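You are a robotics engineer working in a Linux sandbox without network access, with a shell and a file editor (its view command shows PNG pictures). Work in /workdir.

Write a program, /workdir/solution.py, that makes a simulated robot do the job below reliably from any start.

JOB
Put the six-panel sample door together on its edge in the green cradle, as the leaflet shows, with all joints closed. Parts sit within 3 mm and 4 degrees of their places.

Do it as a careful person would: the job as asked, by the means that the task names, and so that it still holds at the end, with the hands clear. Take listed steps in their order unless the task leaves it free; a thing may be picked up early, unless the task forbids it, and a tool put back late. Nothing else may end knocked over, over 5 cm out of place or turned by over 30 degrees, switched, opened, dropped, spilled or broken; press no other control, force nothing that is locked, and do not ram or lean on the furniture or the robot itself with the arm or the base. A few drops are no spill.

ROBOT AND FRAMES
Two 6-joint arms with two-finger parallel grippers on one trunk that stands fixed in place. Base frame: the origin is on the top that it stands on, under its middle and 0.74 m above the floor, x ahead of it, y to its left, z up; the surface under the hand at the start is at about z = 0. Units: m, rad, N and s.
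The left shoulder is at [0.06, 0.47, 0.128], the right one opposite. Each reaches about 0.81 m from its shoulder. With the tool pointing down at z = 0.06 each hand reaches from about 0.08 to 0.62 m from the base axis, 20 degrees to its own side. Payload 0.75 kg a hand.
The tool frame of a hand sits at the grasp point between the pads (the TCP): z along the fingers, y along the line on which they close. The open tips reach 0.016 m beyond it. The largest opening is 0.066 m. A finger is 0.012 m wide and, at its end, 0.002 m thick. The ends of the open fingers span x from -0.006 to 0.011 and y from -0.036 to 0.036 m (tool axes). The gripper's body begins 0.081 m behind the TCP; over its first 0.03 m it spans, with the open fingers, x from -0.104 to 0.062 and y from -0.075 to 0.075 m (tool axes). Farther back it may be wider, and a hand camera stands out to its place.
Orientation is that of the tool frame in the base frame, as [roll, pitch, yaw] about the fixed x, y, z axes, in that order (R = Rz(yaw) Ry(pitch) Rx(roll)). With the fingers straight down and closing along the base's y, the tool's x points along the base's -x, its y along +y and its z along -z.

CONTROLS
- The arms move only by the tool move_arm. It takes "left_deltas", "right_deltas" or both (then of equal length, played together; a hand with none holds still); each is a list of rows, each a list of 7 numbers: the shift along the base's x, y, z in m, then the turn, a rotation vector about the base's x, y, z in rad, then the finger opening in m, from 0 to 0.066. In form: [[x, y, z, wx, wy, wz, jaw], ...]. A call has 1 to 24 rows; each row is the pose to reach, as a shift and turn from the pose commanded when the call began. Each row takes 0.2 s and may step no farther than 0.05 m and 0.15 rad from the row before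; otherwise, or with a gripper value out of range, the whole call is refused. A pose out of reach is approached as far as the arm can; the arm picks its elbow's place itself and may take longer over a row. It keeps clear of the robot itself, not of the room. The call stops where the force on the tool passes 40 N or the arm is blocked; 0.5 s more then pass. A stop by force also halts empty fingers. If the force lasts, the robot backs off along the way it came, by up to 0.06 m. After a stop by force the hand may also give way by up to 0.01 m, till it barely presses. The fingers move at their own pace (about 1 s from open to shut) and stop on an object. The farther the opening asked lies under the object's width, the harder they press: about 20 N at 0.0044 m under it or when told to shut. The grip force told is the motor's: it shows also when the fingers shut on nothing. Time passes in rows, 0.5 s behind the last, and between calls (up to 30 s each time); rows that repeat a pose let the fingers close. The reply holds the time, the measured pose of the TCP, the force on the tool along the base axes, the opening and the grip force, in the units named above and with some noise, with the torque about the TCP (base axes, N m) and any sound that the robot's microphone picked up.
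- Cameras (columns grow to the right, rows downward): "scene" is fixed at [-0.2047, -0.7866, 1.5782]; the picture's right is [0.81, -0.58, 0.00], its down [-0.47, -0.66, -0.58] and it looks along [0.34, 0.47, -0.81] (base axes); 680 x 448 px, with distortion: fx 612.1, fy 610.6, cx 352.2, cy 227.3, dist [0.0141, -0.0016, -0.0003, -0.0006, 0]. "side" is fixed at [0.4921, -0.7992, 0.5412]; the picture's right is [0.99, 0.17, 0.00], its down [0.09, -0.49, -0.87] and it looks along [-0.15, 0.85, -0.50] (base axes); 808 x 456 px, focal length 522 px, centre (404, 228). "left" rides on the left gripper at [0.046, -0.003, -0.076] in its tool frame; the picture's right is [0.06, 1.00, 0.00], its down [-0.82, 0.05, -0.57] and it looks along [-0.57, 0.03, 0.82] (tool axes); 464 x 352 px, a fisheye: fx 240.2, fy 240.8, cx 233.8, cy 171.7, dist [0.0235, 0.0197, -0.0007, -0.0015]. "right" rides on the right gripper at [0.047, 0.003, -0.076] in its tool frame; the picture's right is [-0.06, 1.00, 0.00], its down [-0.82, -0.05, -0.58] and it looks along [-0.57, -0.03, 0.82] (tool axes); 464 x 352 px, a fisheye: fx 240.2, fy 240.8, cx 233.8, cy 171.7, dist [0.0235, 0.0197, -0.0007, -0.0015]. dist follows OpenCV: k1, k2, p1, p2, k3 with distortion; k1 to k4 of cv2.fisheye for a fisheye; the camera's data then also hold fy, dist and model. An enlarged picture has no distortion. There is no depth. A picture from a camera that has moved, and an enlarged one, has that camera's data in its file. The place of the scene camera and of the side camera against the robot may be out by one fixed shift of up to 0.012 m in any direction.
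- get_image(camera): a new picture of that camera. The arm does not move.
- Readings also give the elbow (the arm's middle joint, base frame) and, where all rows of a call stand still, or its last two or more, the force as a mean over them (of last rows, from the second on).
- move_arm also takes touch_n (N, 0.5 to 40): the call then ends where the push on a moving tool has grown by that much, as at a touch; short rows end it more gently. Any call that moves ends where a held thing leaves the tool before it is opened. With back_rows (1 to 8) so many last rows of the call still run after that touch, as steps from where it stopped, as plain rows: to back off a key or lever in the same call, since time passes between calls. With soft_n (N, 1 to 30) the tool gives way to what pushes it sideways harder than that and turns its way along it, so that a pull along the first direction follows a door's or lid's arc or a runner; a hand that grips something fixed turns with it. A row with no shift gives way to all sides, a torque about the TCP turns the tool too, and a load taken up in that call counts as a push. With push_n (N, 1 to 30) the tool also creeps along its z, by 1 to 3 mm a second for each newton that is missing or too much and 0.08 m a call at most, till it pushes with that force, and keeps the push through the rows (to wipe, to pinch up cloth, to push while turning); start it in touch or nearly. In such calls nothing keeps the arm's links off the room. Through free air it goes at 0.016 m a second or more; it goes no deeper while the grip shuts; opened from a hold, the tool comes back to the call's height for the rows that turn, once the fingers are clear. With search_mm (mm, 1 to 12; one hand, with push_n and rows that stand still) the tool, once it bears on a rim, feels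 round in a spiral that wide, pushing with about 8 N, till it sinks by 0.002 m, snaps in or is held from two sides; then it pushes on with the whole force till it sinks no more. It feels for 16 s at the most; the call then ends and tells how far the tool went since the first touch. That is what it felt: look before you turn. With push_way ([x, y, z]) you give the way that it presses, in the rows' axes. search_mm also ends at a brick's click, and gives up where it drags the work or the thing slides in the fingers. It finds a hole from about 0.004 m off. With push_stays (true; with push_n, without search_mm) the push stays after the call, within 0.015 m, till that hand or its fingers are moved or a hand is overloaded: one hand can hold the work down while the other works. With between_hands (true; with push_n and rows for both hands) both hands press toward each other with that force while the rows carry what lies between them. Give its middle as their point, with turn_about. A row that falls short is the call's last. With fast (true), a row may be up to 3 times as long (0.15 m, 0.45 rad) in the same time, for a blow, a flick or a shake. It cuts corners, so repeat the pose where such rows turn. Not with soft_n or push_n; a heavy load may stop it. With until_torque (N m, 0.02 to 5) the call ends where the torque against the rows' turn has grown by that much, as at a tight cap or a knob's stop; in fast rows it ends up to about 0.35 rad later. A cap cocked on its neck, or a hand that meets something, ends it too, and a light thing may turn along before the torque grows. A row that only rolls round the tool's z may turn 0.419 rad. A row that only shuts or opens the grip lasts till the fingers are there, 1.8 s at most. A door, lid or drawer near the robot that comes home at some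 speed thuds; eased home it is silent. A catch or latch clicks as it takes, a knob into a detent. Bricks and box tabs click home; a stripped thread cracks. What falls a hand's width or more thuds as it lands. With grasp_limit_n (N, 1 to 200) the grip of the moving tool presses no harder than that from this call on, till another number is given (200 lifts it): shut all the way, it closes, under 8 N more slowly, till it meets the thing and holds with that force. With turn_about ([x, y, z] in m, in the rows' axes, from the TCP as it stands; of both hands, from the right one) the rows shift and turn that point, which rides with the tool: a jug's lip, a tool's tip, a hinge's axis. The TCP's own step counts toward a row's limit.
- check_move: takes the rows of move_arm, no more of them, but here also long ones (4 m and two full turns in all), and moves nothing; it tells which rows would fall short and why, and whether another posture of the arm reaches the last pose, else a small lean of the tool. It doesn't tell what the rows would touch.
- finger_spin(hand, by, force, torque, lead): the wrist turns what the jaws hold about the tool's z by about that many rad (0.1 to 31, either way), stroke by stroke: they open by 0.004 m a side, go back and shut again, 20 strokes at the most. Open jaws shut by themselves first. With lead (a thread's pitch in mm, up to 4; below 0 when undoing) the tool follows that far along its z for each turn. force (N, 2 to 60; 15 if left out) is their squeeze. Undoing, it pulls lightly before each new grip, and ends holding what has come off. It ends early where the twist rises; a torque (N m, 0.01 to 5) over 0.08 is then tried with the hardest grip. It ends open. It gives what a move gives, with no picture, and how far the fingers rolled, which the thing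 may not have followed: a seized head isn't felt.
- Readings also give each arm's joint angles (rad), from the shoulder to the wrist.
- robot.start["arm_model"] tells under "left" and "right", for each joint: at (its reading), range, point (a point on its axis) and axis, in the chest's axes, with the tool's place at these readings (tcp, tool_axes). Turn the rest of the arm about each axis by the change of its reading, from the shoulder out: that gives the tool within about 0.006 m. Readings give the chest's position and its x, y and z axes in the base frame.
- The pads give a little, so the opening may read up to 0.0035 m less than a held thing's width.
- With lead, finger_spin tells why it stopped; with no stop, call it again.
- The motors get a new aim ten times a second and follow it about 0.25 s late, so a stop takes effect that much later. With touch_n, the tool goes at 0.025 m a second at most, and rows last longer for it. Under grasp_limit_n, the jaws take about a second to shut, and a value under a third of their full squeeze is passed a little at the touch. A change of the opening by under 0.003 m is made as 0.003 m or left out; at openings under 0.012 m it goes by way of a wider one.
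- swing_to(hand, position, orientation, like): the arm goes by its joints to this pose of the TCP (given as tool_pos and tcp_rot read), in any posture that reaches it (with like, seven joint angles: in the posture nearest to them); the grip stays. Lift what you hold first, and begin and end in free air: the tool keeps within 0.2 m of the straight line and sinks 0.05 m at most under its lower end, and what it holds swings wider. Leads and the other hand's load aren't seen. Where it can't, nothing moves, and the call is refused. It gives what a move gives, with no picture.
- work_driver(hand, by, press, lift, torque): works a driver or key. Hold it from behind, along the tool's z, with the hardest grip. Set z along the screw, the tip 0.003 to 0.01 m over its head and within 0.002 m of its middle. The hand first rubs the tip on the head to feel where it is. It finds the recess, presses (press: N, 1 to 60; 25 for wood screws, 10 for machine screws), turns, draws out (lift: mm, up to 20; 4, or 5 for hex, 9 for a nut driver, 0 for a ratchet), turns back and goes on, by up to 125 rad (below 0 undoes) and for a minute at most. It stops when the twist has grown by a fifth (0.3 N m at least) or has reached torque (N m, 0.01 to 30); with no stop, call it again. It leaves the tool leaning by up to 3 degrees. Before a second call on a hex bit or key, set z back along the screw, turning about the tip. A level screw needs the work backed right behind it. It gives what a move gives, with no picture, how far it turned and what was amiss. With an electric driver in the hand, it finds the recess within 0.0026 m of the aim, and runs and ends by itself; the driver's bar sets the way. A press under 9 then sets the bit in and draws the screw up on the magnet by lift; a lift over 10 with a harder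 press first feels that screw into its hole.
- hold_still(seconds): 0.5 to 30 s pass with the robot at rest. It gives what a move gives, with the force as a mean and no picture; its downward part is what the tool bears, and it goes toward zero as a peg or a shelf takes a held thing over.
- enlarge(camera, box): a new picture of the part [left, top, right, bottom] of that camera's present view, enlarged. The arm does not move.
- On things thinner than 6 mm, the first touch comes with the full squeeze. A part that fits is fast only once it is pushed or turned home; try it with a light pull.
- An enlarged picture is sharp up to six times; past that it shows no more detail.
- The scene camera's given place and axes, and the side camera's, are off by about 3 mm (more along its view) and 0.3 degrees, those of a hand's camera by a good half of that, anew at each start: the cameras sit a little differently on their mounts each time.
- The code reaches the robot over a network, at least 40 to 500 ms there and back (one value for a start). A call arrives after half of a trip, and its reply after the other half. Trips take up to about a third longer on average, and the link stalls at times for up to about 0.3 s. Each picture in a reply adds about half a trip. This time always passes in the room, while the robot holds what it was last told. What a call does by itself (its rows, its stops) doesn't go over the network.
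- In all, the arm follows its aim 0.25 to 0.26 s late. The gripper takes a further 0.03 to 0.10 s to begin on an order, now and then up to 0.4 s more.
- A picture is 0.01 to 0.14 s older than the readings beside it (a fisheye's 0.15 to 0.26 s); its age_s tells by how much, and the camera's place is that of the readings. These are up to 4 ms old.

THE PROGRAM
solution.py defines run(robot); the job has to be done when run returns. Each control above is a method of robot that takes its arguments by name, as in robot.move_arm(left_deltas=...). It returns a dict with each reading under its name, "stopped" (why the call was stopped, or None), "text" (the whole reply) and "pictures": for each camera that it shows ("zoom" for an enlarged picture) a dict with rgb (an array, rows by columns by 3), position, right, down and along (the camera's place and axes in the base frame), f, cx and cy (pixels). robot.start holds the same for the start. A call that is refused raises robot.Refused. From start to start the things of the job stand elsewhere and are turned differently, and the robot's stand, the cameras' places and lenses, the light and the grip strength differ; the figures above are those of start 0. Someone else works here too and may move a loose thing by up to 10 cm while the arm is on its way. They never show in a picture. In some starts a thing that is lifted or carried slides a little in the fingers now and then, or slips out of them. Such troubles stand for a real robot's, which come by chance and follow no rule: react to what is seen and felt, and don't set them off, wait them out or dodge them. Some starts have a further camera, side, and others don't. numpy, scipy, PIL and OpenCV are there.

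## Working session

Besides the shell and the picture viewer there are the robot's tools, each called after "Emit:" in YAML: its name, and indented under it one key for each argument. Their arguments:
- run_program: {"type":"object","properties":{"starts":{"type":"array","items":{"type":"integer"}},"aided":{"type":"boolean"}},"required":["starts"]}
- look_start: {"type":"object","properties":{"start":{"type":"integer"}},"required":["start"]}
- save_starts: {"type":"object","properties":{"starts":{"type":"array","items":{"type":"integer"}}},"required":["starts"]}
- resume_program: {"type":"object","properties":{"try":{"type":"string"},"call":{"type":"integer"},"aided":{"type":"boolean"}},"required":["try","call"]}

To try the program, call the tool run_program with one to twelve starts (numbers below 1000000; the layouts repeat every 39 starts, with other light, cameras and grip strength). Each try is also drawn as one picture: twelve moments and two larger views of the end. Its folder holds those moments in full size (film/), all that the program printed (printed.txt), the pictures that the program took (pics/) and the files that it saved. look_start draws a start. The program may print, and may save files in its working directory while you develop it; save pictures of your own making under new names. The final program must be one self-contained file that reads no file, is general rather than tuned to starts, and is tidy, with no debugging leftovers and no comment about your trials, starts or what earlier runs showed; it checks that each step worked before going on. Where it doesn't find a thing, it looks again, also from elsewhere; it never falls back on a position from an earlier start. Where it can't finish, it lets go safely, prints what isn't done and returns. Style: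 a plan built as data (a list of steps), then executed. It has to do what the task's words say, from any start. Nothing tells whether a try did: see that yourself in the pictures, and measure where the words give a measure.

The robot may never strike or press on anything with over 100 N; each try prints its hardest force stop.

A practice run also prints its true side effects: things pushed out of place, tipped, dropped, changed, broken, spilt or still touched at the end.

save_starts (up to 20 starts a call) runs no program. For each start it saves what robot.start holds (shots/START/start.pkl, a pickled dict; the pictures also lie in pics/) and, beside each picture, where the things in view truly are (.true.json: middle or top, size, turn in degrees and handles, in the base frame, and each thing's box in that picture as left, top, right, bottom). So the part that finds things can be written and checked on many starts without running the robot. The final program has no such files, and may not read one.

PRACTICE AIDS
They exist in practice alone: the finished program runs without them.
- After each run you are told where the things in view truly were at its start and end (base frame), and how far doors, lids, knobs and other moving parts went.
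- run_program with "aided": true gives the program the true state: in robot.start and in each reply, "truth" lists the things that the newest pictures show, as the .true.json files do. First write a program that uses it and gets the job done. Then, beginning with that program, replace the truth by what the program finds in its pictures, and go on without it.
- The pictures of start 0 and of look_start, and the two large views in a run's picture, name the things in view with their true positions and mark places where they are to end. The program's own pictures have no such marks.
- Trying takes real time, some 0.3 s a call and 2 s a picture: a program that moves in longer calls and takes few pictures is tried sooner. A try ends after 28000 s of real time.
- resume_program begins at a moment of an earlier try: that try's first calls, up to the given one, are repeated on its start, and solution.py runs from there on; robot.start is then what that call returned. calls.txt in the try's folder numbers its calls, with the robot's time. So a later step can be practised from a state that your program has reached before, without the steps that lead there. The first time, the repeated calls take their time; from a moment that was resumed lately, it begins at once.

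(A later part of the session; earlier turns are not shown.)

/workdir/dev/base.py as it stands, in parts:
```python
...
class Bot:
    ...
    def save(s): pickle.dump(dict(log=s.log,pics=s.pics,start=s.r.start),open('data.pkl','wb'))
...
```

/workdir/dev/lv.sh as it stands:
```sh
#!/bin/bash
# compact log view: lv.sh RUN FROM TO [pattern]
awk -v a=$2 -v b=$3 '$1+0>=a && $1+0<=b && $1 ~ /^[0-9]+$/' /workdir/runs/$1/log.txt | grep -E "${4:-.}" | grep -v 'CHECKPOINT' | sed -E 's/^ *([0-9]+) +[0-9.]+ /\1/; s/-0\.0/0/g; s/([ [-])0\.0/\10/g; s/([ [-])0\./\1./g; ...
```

```bash
cd /workdir; W=130 bash dev/lv.sh 031_start38 0 770 'LOST|FOUND|pick .*panel|smallp:[0-5]|largep:[0-4]' | cut -c1-110| head -30; W=150 bash dev/lv.sh 031_start37 149 222 | grep -v -E 'jaw|settle' | tail -26; python - <<'EOF'
import sys; sys.path.insert(0,'/workdir/dev')
from PIL import Image
import glob
ims=[Image.open(f'/workdir/runs/031_start37/ov/{n:04d}.jpg').resize((450,450)) for n in (191,199,200,208)]
a=sorted(glob.glob('/workdir/runs/031_start34/film/*'))
print(a[-3:])
S=Image.new('RGB',(1800,1000))
for i,m in enumerate(ims): S.paste(m,(450*i,0))
S.paste(Image.open(a[-1]).convert('RGB').resize((830,550)),(0,450)); S.paste(Image.open(a[-2]).convert('RGB').resize((830,550)),(900,450)); S.save('/tmp/m.png')
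EOF
```

```text
184LOST middle rail [244 176 135]
199FOUND middle rail [172 236 11] up [03 1.00 00]
244LOST middle rail [344 7 164]
259FOUND middle rail [270 67 11] up [02 1.00 00]
268LOST middle rail [268 187 10]
282FOUND middle rail [268 183 11] up [02 1.00 00]
370pick large panel cost 10.0 right w14 at [-18 0 5] z[.87 00 -.50] meet [246 68 132] next w14 at [18 -0 -4] z
452pick small panel cost 18.9 right w14 at [12 0 9] z[.64 00 -.77]
467LOST small panel [290 -408 136]
482FOUND small panel [341 -428 7] up [00 1.00 00]
482pick small panel cost 26.4 right w64 at [-24 6 0] z[.34 -.94 00] meet [198 67 127] next w14 at [0 -0 9] z[-
543pick large panel cost 7.2 right w14 at [-18 0 5] z[-.34 00 -.94]
728pick large panel cost 5.4 right w14 at [-18 0 4] z[.87 00 -.50]
195stroke [21, 18] aim [0 0]
198push r lag [-.2 -1.0 1.9 .1 -.2 .1] F [-1.2 -1.0 -.1] off [.9 -.2 13.4 .2 .1 .1]
199see l *stile:7 dT [.1 .1] slip [-1.0 -.2 .3 .4 1.8 0] off [-.5 .4 13.5 .5 -1.7 -.2]
200see r *stile:9 dT [.5 .1] slip [.7 .1 .2 .1 -.2 -.1] off [-.4 .1 13.3 .5 -1.6 -.2]
200stroked False [.1 .9 7.9 0 -.5 18.8]
200stroke [21, 18] aim [0 .2]
201push r lag [.4 -.1 1.6 .3 -.2 0] F [.2 .3 -.6] off [.2 .7 27.6 .2 .3 0]
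202see l *stile:7 dT [.1 0] slip [0 0 .2 0 .4 0] off [0 .7 27.3 .2 0 0]
203see r *stile:9 dT [.6 .2] slip [0 .1 -.1 .1 -.2 0] off [0 0 27.3 .2 .1 0]
207push r lag [-.2 .1 .6 .1 -.1 -.1] F [.2 0 -1.0] off [0 .1 12.1 .1 .1 -.1]
208see l *stile:7 dT [.2 0] slip [-.8 -.1 .1 .3 2.3 .1] off [-.6 .6 12.0 .2 -2.2 -.4]
209see r *stile:8 dT [.3 0] slip [.4 0 .1 -.1 -.1 -.1] off [-.5 .8 11.7 .2 -2.0 -.3]
209stroked False [.2 1.8 4.6 0 -.1 18.8]
210push r lag [.7 -.3 1.3 .1 -.5 .2] F [.2 .1 -.7] off [0 1.5 35.3 .7 -2.0 -.1]
211see l *stile:7 dT [.2 0] slip [0 -.1 -.5 .1 .4 .1] off [.5 1.8 35.7 .7 -2.3 -.3]
212see r *stile:8 dT [.3 .1] slip [.1 .1 .3 -.2 -.2 -.1] off [.4 1.4 35.6 .6 -2.2 -.1]
212stroke [21, 18] aim [0 -.6]
215push r lag [.5 -2.0 1.0 -.2 -.1 -.4] F [-.6 -1.2 -.8] off [2.1 0 12.4 .1 -.2 -.4]
216see l *stile:7 dT [.1 0] slip [.5 -.1 -.8 .1 2.1 .1] off [3.7 .3 12.1 .2 -2.3 -.5]
217see r *stile:9 dT [.5 0] slip [-.5 0 .5 -.3 -.1 -.1] off [3.5 .4 12.0 0 -2.2 -.3]
217stroked False [4.3 1.3 4.5 4.0 -.5 19.6]
217stroke [21, 18] aim [0 1.8]
218push r lag [2.0 .1 2.1 .2 -.5 -.3] F [1.4 .7 .3] off [-.1 4.0 28.1 .5 .2 -.3]
219see l *stile:7 dT [.1 .1] slip [0 0 0 0 0 .1] off [0 4.1 28.0 .5 .2 -.4]
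220see r *stile:8 dT [.3 .1] slip [-.4 .1 .3 -.2 -.1 0] off [-.5 3.7 28.3 .4 .3 -.2]
222push r lag [-1.0 .9 3.0 .2 -.2 0] F [-.9 -.2 .6] off [-1.0 .9 14.6 .2 .2 0]
['/workdir/runs/031_start34/film/09_930s.png', '/workdir/runs/031_start34/film/10_1087s.png', '/workdir/runs/031_start34/film/11_1265s.png']
```

View /tmp/m.png

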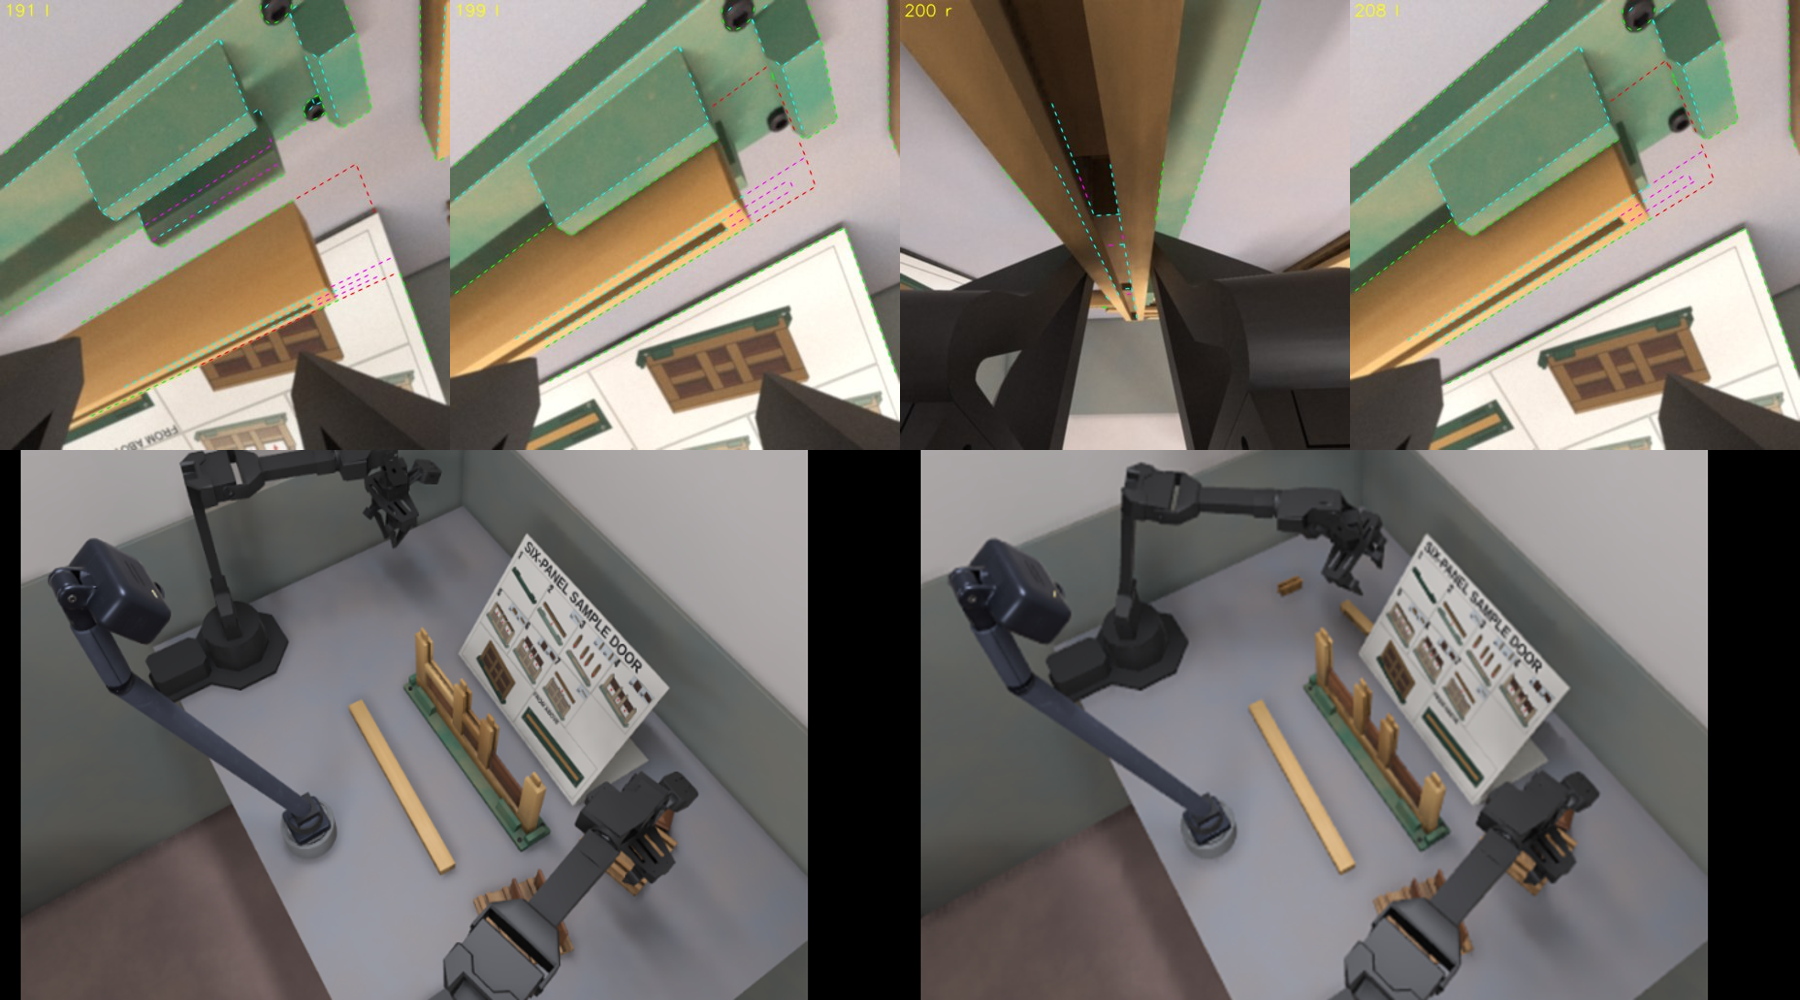

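```bash
cd /workdir; ls; ls dev src; wc -l src/*; cat dev/drops.txt dev/steps.txt; cat dev/resume.txt 2>/dev/null
```

```text
dev
pics
runs
shots
solution.py
src
start0
dev:
__pycache__
b0.pkl
b1.pkl
base.py
belief0.py
beliefs
bundle.py
bundle2.py
calib.py
cradle_fit.py
driver.py
drops.txt
ed.py
fake.py
kinfit.py
lib.py
lv.sh
mont.py
names.py
ortho.py
ov.py
plan_map.py
pm.py
resume.txt
sag.py
single_024.py
src_025
stats.py
steps.txt
sub.py
sysid.py
t_backlash.py
t_fric.py
t_fric2.py
t_plan.py
t_search.py
t_see.py
t_shove.py
t_stray.py
t_sup.py
t_survey.py
top.py
truth0.json
wrap.py

src:
00_head.py
10_shapes.py
20_kin.py
30_edges.py
40_belief.py
50_arm.py
60_space.py
70_search.py
80_plan.py
85_steps.py
90_bench.py
91_find.py
92_take.py
93_fit.py
95_job.py
   120 src/00_head.py
   222 src/10_shapes.py
    84 src/20_kin.py
   196 src/30_edges.py
   308 src/40_belief.py
   175 src/50_arm.py
   113 src/60_space.py
   346 src/70_search.py
   272 src/80_plan.py
    51 src/85_steps.py
   123 src/90_bench.py
   138 src/91_find.py
   161 src/92_take.py
   184 src/93_fit.py
    91 src/95_job.py
  2584 total
dict(seed=1,p=[.25]*15)
15
/workdir/runs/028_start9/ck/6x.pkl
/workdir/runs/025_start4/ck/9_17_532.pkl
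/workdir/runs/023_start11/ck/9.pkl
```

```bash
cd /workdir; cat src/95_job.py src/91_find.py
```

```text
# ---------------------------------------------------------------- the job

def lying_in_place(bench, step):
    """A loose part that has come to lie in a step's place, if there is one."""
    for part, turned in itertools.product(bench.loose_parts(step.kind), alike(step.kind)):
        off = carry(part.frame, part.shape.corners) - carry(bench.door.frame @ step.place @ turned, part.shape.corners)
        if not part.holder and np.abs(off).max() < 2.5 * MM:
            part.place = step.place @ turned
            return part
    return None


def advance(bench, step):
    """One go at a step, from whatever state it is in."""
    if bench.belief.lacking(FIXTURES) or not bench.loose_parts(step.kind):
        survey(bench)
    part = lying_in_place(bench, step)
    if part is None:
        part = bench.belief.held_by("left") or bench.belief.held_by("right")
        if part is None:
            part, choice = choose_part(bench, step)
            pick(bench, part, choice)
        bring_to_hand(bench, step, part)
        fitting = Fitting(bench, step, part)
        fitting.run()
        if not is_seated(bench, part, fitting.watcher):
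            raise Lost(part)
    bench.belief.tie(part, bench.door, part.place, SEATED[family(part.kind)])
    bench.placed[step.name] = part


def carry_out(bench, step, goes=10):
    """Works on a step until its part is seen in its place."""
    trouble = None
    for _ in range(goes):
        try:
            if isinstance(trouble, Lost):
                relocate(bench, step, trouble.part)
            elif trouble:
                bench.back_off()
            return advance(bench, step)
        except Trouble as caught:
            trouble = caught
            print(f"{step.name}: {trouble}")
    raise trouble


def check_door(bench):
    """Looks whether every part still shows in its place, with each hand's camera on its own half."""
    support = dict.fromkeys(bench.placed.values(), 0.0)
    for hand, _ in itertools.product(HANDS * 2, range(2)):
        if min(support.values()) < 0.5:
            points = [carry(part.frame, part.shape.corners) for part, share in support.items() if share < 0.5]
            points = min(points, key=lambda corners: np.linalg.norm(corners.mean(0) - bench.belief.chain[hand].shoulder))
            bench.park(other(hand))
            bench.face_door(hand, points)
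            for part, share in bench.look(hand).items():
                if part in support:
                    support[part] = max(support[part], share)
    return [name for name, part in bench.placed.items() if support[part] < 0.5]


def clear_away(bench):
    """Lays down what is held and takes both hands off the work."""
    for _ in range(3):
        try:
            bench.back_off()
            for part in bench.loose_parts():
                if part.holder:
                    put_down(bench, part)
            for hand in HANDS:
                bench.park(hand)
            return
        except Trouble as trouble:
            print(trouble)


def run(robot):
    bench, doubtful = Bench(robot), []
    try:
        for step in PLAN:
            carry_out(bench, step)
        doubtful = check_door(bench)
    except Trouble as trouble:
        print(f"Giving up: {trouble}")
    finally:
        clear_away(bench)
    undone = [step.name for step in PLAN if step.name not in bench.placed] + doubtful
    print("Not seen in place: " + ", ".join(undone) if undone else "The door is together.")


# ---------------------------------------------------------------- looking for things

# Points of the table and the ways to look at them.
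SURVEY = {"left": [((0.40, 0.05), (0.5, -0.6)), ((0.36, 0.10), (-0.25, -0.25)), ((0.17, 0.2), (-0.35, -0.3)),
                   ((0.32, 0.36), (-0.3, 0.35)), ((0.30, 0.45), (0.1, 0.5)), ((0.55, 0.45), (0.6, 0.3)),
                   ((0.53, 0.17), (0.6, 0)), ((0.35, 0.3), (0, -0.6))],
          "right": [((0.40, 0), (0.5, 0.6)), ((0.33, -0.08), (-0.3, 0.25)), ((0.27, -0.33), (-0.3, -0.1)),
                    ((0.5, -0.3), (0.6, -0.1)), ((0.53, -0.1), (0.5, 0.1)), ((0.4, -0.28), (0, 0.6))]}


def take_views(bench, hand, sights, within=8, far=(0.28, 0.36)):
    views = []
    bench.park(other(hand))
    for point, way in sights:
        if bench.face(hand, np.array([[*point, 0][:3]]), [*way, -1], within=within, far=far):
            views.append(View(bench.belief, bench.arms[hand].picture()))
    return views


def view_spot(bench, spot, sides, far):
    """Views of a spot from some sides, given in degrees from the side of the nearer arm."""
    hand = bench.nearer_hand(spot)
    away = 0.45 * unit((spot - bench.belief.chain[hand].shoulder) * [1, 1, 0])
    return take_views(bench, hand, [(spot, (turn(side * DEG * EZ) @ away)[:2]) for side in sides], 13, far)


def track_down(bench, search):
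    """Takes a close look at wood that nothing accounts for, until no part is lacking."""
    for wood, kinds in MADE_OF.items():
        for spot in Outlines(bench.belief, search.views, wood).spots() if bench.belief.lacking(kinds) else []:
            if bench.belief.lacking(kinds):
                search.views += view_spot(bench, spot, (-100, 0, 100), (0.2, 0.3))
                search.review()
                search.stray(wood, spot)


def survey(bench):
    """Looks the whole table over for whatever is lacking, twice if need be."""
    belief = bench.belief
    for _ in range(2):
        aside = belief.random.normal(0, 0.03, 2) * bool(belief.things)
        search = Search(belief, [view for hand in HANDS for view in take_views(
            bench, hand, [(point + aside, way) for point, way in SURVEY[hand]])])
        search.review()
        search.fixtures()
        if belief.lacking(FIXTURES):
            continue
        if not bench.placed:
            search.walls()
            search.laid_out("stile", "rail")
            for spot in Outlines(belief, search.views, OAK).spots()[:len(belief.lacking()) + 2]:
                search.views += view_spot(bench, spot, (-45, 45), (0.26, 0.34))
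            search.review()
            search.laid_out("stile", "rail", "muntin")
        track_down(bench, search)
        if not belief.lacking():
            break
    if belief.lacking(FIXTURES):
        raise Trouble("not found: " + ", ".join(belief.lacking(FIXTURES)))
    bench.unseen = []


def find_in_door(bench, step):
    """Looks for a step's part anywhere on its way into the door."""
    goal, top, views = bench.goal(step), step.gates[0].height, []
    for hand, slant in itertools.product(HANDS, (0.1, 0.7)):
        points = near_piece(step.kind, goal, hand)
        bench.park(other(hand))
        if bench.face_door(hand, np.vstack([points, points + top * EZ]), slant):
            views.append(View(bench.belief, bench.arms[hand].picture()))
    rises = np.arange(0, top + 0.006, 0.006)
    search = Search(bench.belief, views, [(step.kind, shifted(goal, rise * EZ)) for rise in rises])
    search.review()
    return search.stray(SHAPES[step.kind].material[0], goal[:3, 3] + top / 3 * EZ)


def find_in_hand(bench, part):
    """Looks with both cameras how a part sits in the fingers."""
    watcher, points = other(part.holder), carry(bench.belief.frame(part), part.shape.corners)
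    bench.belief.loosen_grip(part, 10, 20)
    bench.look(part.holder)
    if bench.face(watcher, points, unit(points.mean(0) - bench.belief.camera(watcher)[:3, 3]), within=40, far=(0.2, 0.3)):
        bench.look(watcher)


def relocate(bench, step, part):
    """Looks for a part that is not where it was: there, in the door, nearby, and at last anywhere."""
    if part.holder:
        return find_in_hand(bench, part)
    belief, spot = bench.belief, part.frame[:3, 3] * [1, 1, 0]
    bench.back_off()
    belief.remove(part)
    for hand, arm in bench.arms.items():
        if arm.jaw < WIDE and not belief.held_by(hand):
            arm.set_jaw(WIDE)
    bench.unseen = [Boxes.around([block(130, 130, (0, 80))]).at(pose(spot))]
    at_door = part.kind == step.kind and np.linalg.norm((spot - bench.goal(step)[:3, 3])[:2]) < 0.04
    if not (at_door and find_in_door(bench, step)):
        search = Search(belief, view_spot(bench, spot, (-110, 0, 110), (0.3, 0.4)), [(part.kind, part.frame)])
        search.review()
        track_down(bench, search)
    if belief.lacking():
        survey(bench)
    bench.unseen = []


def stripes(bench, part, axis, side):
    """The greatest step in brightness across one side of a part; None if that side cannot be seen."""
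    hand, length = bench.nearer_hand(part.frame[:3, 3]), np.eye(3)[2 - axis]
    middle = side * part.shape.high[axis] * np.eye(3)[axis]
    if part.kind == "stile":        # between its mortises
        middle += BAY_X * MM * EX * np.sign(part.frame[1, 0] * bench.belief.chain[hand].shoulder[1])
    patch = middle + (np.linspace(-25, 25, 25)[:, None, None] * length + np.linspace(-7, 7, 15)[:, None] * EY) * MM
    points = carry(part.frame, patch).reshape(-1, 3)
    outward = side * part.frame[:3, axis]
    bench.park(other(hand))
    if outward[2] < -0.5 or not bench.face(hand, points[::31], -outward - EZ, within=12, far=(0.15, 0.22)):
        return None
    bench.look_at(hand, part)
    picture = bench.arms[hand].picture(points)
    local = carry(inverse(bench.belief.camera(hand)) @ part.frame, patch)
    profile = np.log(picture.colours(picture.project(local)).mean((0, 2)))
    steps = profile[2:] - profile[:-2]
    return np.abs(steps - np.median(steps)).max()


def find_groove(bench, part):
    """Makes sure on which side a part has its groove, if it has only one. Tells whether that is known."""
    if part.kind in ALIKE and not part.groove_seen:
        axis, unclear = (2 if part.kind == "stile" else 0), 0.11
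        here = stripes(bench, part, axis, 1) or unclear
        there = here < 2 * unclear and (stripes(bench, part, axis, -1) or unclear)
        if there > here:
            bench.belief.turn_over(part, spin(EY, 180))
        part.groove_seen = there != here
    return part.groove_seen or part.kind not in ALIKE
```

```bash
cd /workdir; cat src/00_head.py src/10_shapes.py
```

```text
"""Puts the six-panel sample door together on its edge in the green cradle.

The arms are soft and their readings are off by degrees, so everything is done by sight.
One Kalman filter (Belief) holds the errors of the arms and cameras and the pose of every
thing. Each picture updates it by fitting the things' edges. The leaflet's steps are data
(PLAN); for each of them a planner picks grips and hand-overs, and the result is checked.
"""
import copy
import functools
import itertools
from dataclasses import dataclass, replace

import cv2
import numpy as np
from scipy.sparse.csgraph import dijkstra
from scipy.spatial import ConvexHull
from scipy.spatial.transform import Rotation
from scipy.special import ndtr

MM = 1e-3
DEG = np.pi / 180
HANDS = ("left", "right")
EX, EY, EZ = np.eye(3)


class Trouble(Exception):
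    """A step did not work out; the message says what was seen or felt."""


class NoWay(Trouble):
    """An arm cannot get to a posture without coming too near to something."""


class Lost(Trouble):
    """A part is not where it was believed to be."""

    def __init__(self, part):
        super().__init__(f"the {part.kind} is not where it was")
        self.part = part


# ---------------------------------------------------------------- rigid motions

def unit(v):
    return v / (np.linalg.norm(v, axis=-1, keepdims=True) + 1e-12)


def skew(v):
    return np.array([[0, -v[2], v[1]], [v[2], 0, -v[0]], [-v[1], v[0], 0]])


def turn(vector):
    """The rotation matrix of a rotation vector."""
    angle = np.linalg.norm(vector)
    k = skew(np.asarray(vector) / (angle + 1e-15))
    return np.eye(3) + np.sin(angle) * k + (1 - np.cos(angle)) * k @ k


def turn_of(matrix):
    return Rotation.from_matrix(matrix[:3, :3]).as_rotvec()


def pose(place=(0, 0, 0), axes=np.eye(3)):
    result = np.eye(4)
    result[:3, :3], result[:3, 3] = axes, place
    return result


def poses(places, axes):
    result = np.tile(np.eye(4), (len(places), 1, 1))
    result[:, :3, :3], result[:, :3, 3] = axes, places
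    return result


def random_poses(random, places):
    return poses(places, Rotation.from_quat(random.normal(size=(len(places), 4))).as_matrix())


def spin(axis, degrees):
    return pose(axes=turn(np.asarray(axis) * degrees * DEG))


def inverse(frame):
    return pose(-frame[:3, :3].T @ frame[:3, 3], frame[:3, :3].T)


def carry(frame, points):
    return np.asarray(points) @ frame[:3, :3].T + frame[:3, 3]


def nudge(six):
    """The pose of a small shift and turn."""
    return pose(six[:3], turn(six[3:]))


def shifted(frame, by):
    return pose(frame[:3, 3] + by, frame[:3, :3])


def gap(goal, now):
    """The shift and the turn (base axes) that take one pose to another."""
    return np.r_[goal[:3, 3] - now[:3, 3], turn_of(goal[:3, :3] @ now[:3, :3].T)]


def moved(frame, six):
    return pose(frame[:3, 3] + six[:3], turn(six[3:]) @ frame[:3, :3])


def adjoint(frame):
    """Maps a twist (shift, turn) in a frame's own axes to one about the base origin."""
    axes = frame[:3, :3]
    result = np.zeros((6, 6))
    result[:3, :3] = result[3:, 3:] = axes
    result[:3, 3:] = skew(frame[:3, 3]) @ axes
    return result


def spread(shift_mm, turn_deg):
    """Six standard deviations, from mm and degrees."""
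    return np.r_[np.broadcast_to(shift_mm, 3) * MM, np.broadcast_to(turn_deg, 3) * DEG]


# ---------------------------------------------------------------- shapes
# A part's own axes are those it has in the door: x along the stiles, y through, z up.

TABLE, OAK, WALNUT, GREEN, STEEL, PAPER, ROBOT, ROOM = range(8)


class Boxes:
    """Boxes that stand for bodies when paths are checked. The frames may have a leading axis of postures."""

    def __init__(self, frames, half):
        self.frames, self.half = frames, half

    @staticmethod
    def around(pieces):
        low, high = (np.array([end(piece, axis=0) for piece in pieces]) * MM for end in (np.min, np.max))
        return Boxes(np.array([pose(middle) for middle in (low + high) / 2]), (high - low) / 2)

    @staticmethod
    def join(groups):
        return Boxes(np.concatenate([group.frames for group in groups], axis=-3),
                     np.vstack([group.half for group in groups]))

    def at(self, frames):
        return Boxes(frames[..., None, :, :] @ self.frames, self.half)

    def clearance(self, others, most=0.04):
        """For each posture, a lower bound of the distance from the other boxes (separating axes)."""
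        frames = self.frames.reshape(-1, len(self.half), 4, 4)
        axes_b = others.frames[:, :3, :3]
        middles = np.tensordot(frames[..., :3, 3], axes_b, (2, 1)) - (others.frames[:, None, :3, 3] @ axes_b)[:, 0]
        outside = np.maximum(np.abs(middles) - others.half, 0)
        k, a, b = np.nonzero((outside ** 2).sum(-1) < (most + np.linalg.norm(self.half, axis=1)[:, None]) ** 2)
        own = frames[k, a, :3, :3].transpose(0, 2, 1) @ axes_b[b]
        crossed = unit(np.cross(own[:, :, None], np.eye(3)).reshape(-1, 9, 3) + 1e-6)
        axes = np.concatenate([np.broadcast_to(np.eye(3), own.shape), own, crossed], axis=1)
        apart = (np.abs(axes @ middles[k, a, b, :, None]) - np.abs(axes) @ others.half[b, :, None]
                 - np.abs(axes @ own.transpose(0, 2, 1)) @ self.half[a, :, None]).max((1, 2), initial=-1)
        result = np.full(len(frames), most)
        np.minimum.at(result, k, apart)
        return result


class Shape:
    """A union of convex pieces, each given by its corners in mm."""

    def __init__(self, pieces, material, boxes=None):
        self.boxes = boxes or Boxes.around(pieces)
        self.pieces = [np.asarray(piece, float) * MM for piece in pieces]
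        materials = np.broadcast_to(material, len(pieces))
        planes, edges, sides = [], [], []
        for corners in self.pieces:
            faces = ConvexHull(corners).equations
            faces = faces[np.unique(np.round(faces, 5) + 0.0, axis=0, return_index=True)[1]]
            on_face = np.abs(corners @ faces[:, :3].T + faces[:, 3]) < 1e-6
            for a, b in itertools.combinations(range(len(corners)), 2):
                shared = np.flatnonzero(on_face[a] & on_face[b])
                if len(shared) > 1:
                    edges.append(corners[[a, b]])
                    sides.append(faces[shared[:2]])
            planes.append(faces)
        counts = [len(faces) for faces in planes]
        self.first = np.cumsum([0] + counts[:-1])
        self.piece_of = np.repeat(np.arange(len(counts)), counts)
        self.material = materials[self.piece_of]
        self.planes, self.edges, self.sides = np.vstack(planes), np.array(edges), np.array(sides)
        every = np.vstack(self.pieces)
        self.low, self.high = every.min(0), every.max(0)
        self.corners = np.array(list(itertools.product(*zip(self.low, self.high))))
        self.weight = 6700 * sum(ConvexHull(corners).volume for corners in self.pieces)     # N, if it is of wood
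        self.levers = np.hypot(np.roll(self.high, 1), np.roll(self.high, 2))    # its farthest reach from each axis

    def apart(self, frame, another):
        """How far its corners lie apart at the most in two poses."""
        return np.linalg.norm(carry(frame, self.corners) - carry(another, self.corners), axis=1).max()

    def skin(self):
        """Points spread over the faces of its box, and outward vectors as long as each point's share of the area."""
        random, count, half = np.random.default_rng(0), 150, self.boxes.half[0]
        areas = 8 * half.prod() / half
        outward = random.choice(np.eye(3), count, p=areas / areas.sum()) * np.resize([1, -1], (count, 1))
        return np.where(outward, outward, random.uniform(-1, 1, (count, 3))) * half, outward * areas.sum() / count

    def cast(self, origin, rays):
        """How far each ray goes before it hits the shape, and the plane that it hits."""
        depth, plane = np.full(len(rays), np.inf), np.zeros(len(rays), int)
        a, b = (self.low - origin) / (rays + 1e-12), (self.high - origin) / (rays + 1e-12)
        near = np.flatnonzero(np.maximum(np.minimum(a, b).max(1), 0) < np.maximum(a, b).min(1))
        if len(near):
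            slope = self.planes[:, :3] @ rays[near].T + 1e-12
            t = -(self.planes[:, :3] @ origin + self.planes[:, 3])[:, None] / slope
            entries = np.where(slope < 0, t, -np.inf)
            enter = np.maximum.reduceat(entries, self.first)
            leave = np.minimum.reduceat(np.where(slope > 0, t, np.inf), self.first)
            enter[(enter > leave) | (enter < 0)] = np.inf
            piece = enter.argmin(0)
            depth[near] = enter.min(0)
            plane[near] = np.where(self.piece_of[:, None] == piece, entries, -np.inf).argmax(0)
        return depth, plane


def block(x, y, z):
    """A box from three ranges; a single number stands for minus to plus that."""
    return np.array(list(itertools.product(*[(-r, r) if np.isscalar(r) else r for r in (x, y, z)])), float)


def chamfered(x, y, z, bevel):
    outer = block(x, y, z)
    inward = np.sign(outer.mean(0) - outer) * bevel
    return np.vstack([outer + inward * (1 - axis) for axis in np.eye(3)])


def mirrored(pieces, *axes):
    for axis in axes:
        pieces = pieces + [piece * (1 - 2 * axis) for piece in pieces]
    return pieces


HALF_THICK, HALF_GROOVE, GROOVE_DEPTH, HALF_TENON = 10, 3.4, 7.5, 3.0
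SHOULDER, RAIL_END = 63, 83
END_RAIL_X, MIDDLE_RAIL_X, BAY_X = 182, 44, 112
CRADLE_FLOOR = 12


def cheeks(x, z):
    """The two boards on either side of a groove."""
    return mirrored([block(x, (HALF_GROOVE, HALF_THICK), z)], EY)


def stile_shape():
    floor, deep = 16 - GROOVE_DEPTH, -6
    marks = [MIDDLE_RAIL_X - 9.5, MIDDLE_RAIL_X + 9.5, END_RAIL_X - 11.5, END_RAIL_X + 11.5, 200]
    half = [block(span, HALF_GROOVE, (-16, top))
            for span, top in zip(zip(marks, marks[1:]), (deep, floor, deep, 16))]
    return Shape(cheeks(200, 16) + [block(marks[0], HALF_GROOVE, (-16, floor))] + mirrored(half, EX), OAK,
                 Boxes.around([block(200, HALF_THICK, 16)]))


def rail_shape(half_width, half_tenon, grooves):
    """A rail with one groove has it on its +x side."""
    core = half_width - GROOVE_DEPTH
    body = block((-core if grooves == 2 else -half_width, core), HALF_GROOVE, SHOULDER)
    tenon = chamfered(half_tenon, HALF_TENON, (SHOULDER - 2, RAIL_END), 1.8)
    return Shape(cheeks(half_width, SHOULDER) + [body] + mirrored([tenon], EZ), OAK,
                 Boxes.around([block(half_width, HALF_THICK, SHOULDER), block(half_tenon, HALF_TENON, RAIL_END)]))


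def muntin_shape(half_length):
    stub = chamfered((half_length - 2, half_length + 6.5), HALF_TENON, 5.3, 1.8)
    body = block(half_length, HALF_GROOVE, 12 - GROOVE_DEPTH)
    return Shape(cheeks(half_length, 12) + [body] + mirrored([stub], EX), OAK,
                 Boxes.around([block(half_length, HALF_THICK, 12), block(half_length + 6.5, HALF_TENON, 5.3)]))


def panel_shape(half_length):
    field = np.vstack([block(half_length - 8.5, 3, 23.5), block(half_length - 18, 7, 14.2)])
    return Shape([chamfered(half_length, 3, 32.1, 1.1), field], WALNUT)


def cradle_shape():
    floor = CRADLE_FLOOR
    cheek = [(x, y, z) for x in (119.7, 179.7)
             for y, z in ((10.3, floor), (10.3, 27), (12.8, 33.2), (22, 33.2), (28.3, floor))]
    stop = [(x, y, z) for y in (-20, 20)
            for x, z in ((200.3, floor), (200.3, 24), (203.3, 30.2), (214.6, 30.2), (214.6, floor))]
    screw = [(197.7 + 4.5 * np.cos(a), 27 + 4.5 * np.sin(a), z) for a in np.arange(8) * np.pi / 4 for z in (floor, 15)]
    green = [block(214.6, 35, (0, floor))] + mirrored([np.array(cheek)], EX, EY) + mirrored([np.array(stop)], EX)
    return Shape(green + mirrored([np.array(screw)], EX, EY), [GREEN] * len(green) + [STEEL] * 4, Boxes.around(green))


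SLOTS = (-48, 0, 48)


def rest_shape():
    ribs = [block(68, (slot + side * 3.4, slot + side * 12.3), (10, 19)) for slot in SLOTS for side in (-1, 1)]
    return Shape([block(68, 68, (0, 10))] + ribs, OAK, Boxes.around([block(68, 68, (0, 19))]))


def leaflet_shape():
    tent = [(x, y, z) for x in (-210, 210) for y, z in ((-97, 0), (97, 0), (97, 265), (88, 265))]
    sheet = Boxes.around([block(210, (0, 60), (0, 325))]).at(pose([0, -0.097, 0]) @ spin(EX, -35))
    return Shape([tent], PAPER, Boxes.join([sheet, Boxes.around([block(210, (20, 97), (0, 165))])]))


SHAPES = {
    "stile": stile_shape(), "end rail": rail_shape(18, 11, 1), "middle rail": rail_shape(16, 9, 2),
    "long muntin": muntin_shape(51.4), "short muntin": muntin_shape(27.4),
    "large panel": panel_shape(58.5), "small panel": panel_shape(34.5),
    "cradle": cradle_shape(), "rest": rest_shape(), "leaflet": leaflet_shape(),
}

# The hand in tool axes. A finger's inner face is at y = 0; it is a V of two legs on a root.
FINGER = Shape([
    np.vstack([block((-6, 11), (-1, 4), (17,)), block((-9, 14), (-1, 10), (2,))]),
    np.vstack([block((-9, 2), (-1, 10), (2,)), block((-30, -18), (-1, 26), (-56,))]),
    np.vstack([block((2, 14), (-1, 10), (2,)), block((23, 36), (-1, 26), (-56,))]),
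    block((-30, 36), (-1, 27), (-83, -50))], ROBOT,
    Boxes.around([block((-6, 11), (0, 4), (10, 16)), block((-8, 13), (0, 8), (0, 10)),
                  block((-13, 18), (0, 12), (-14, 0)), block((-18, 23), (0, 16), (-28, -14)),
                  block((-23, 29), (0, 20), (-42, -28)), block((-29, 35), (0, 25), (-83, -42))]))
PALM = Shape([block((-22, 28), 75, (-111, -81)), block((-28, 28), 35, (-215, -111)),
              block((-104, -24), 26, (-150, -95))], ROBOT)
PAD, TIP = np.array([[2.5, 0, 8], [2.5, 0, 16]]) * MM      # the middle of the pads, and their end
DOWNWARD = np.diag([-1.0, 1.0, -1.0])
LENS = Shape([block((36, 62), 15, (-96, -71))], ROBOT)
# The arm's links from the shoulder, with the arm stretched upward.
UPPER_ARM = Shape([block((-25, 25), 25, (110, 270)), block((-25, 95), 50, (265, 335))], ROBOT)
FOREARM = Shape([block((35, 85), 50, (290, 360)), block((28, 92), 32, (360, 610))], ROBOT)
FOOT = Boxes.around([block(110, 110, (-128, -116)), block((-190, 75), 75, (-116, -50)), block(45, 55, (-50, 25))])
SLAB = Boxes.around([block(2000, 2000, (-200, 0))])
POST = Boxes.around([block((-200, 45), 50, (0, 700))])
WALLS = Boxes.around([block((0, 200), 2000, (0, 1000)), block(2000, (0, 200), (0, 1000))])  # about their corner


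def finger_frames(opening):
    return pose([0, opening / 2, 0]), pose([0, -opening / 2, 0], np.diag([1.0, -1.0, 1.0]))


def hand_boxes(opening):
    return Boxes.join([PALM.boxes, LENS.boxes] + [FINGER.boxes.at(frame) for frame in finger_frames(opening)])
```

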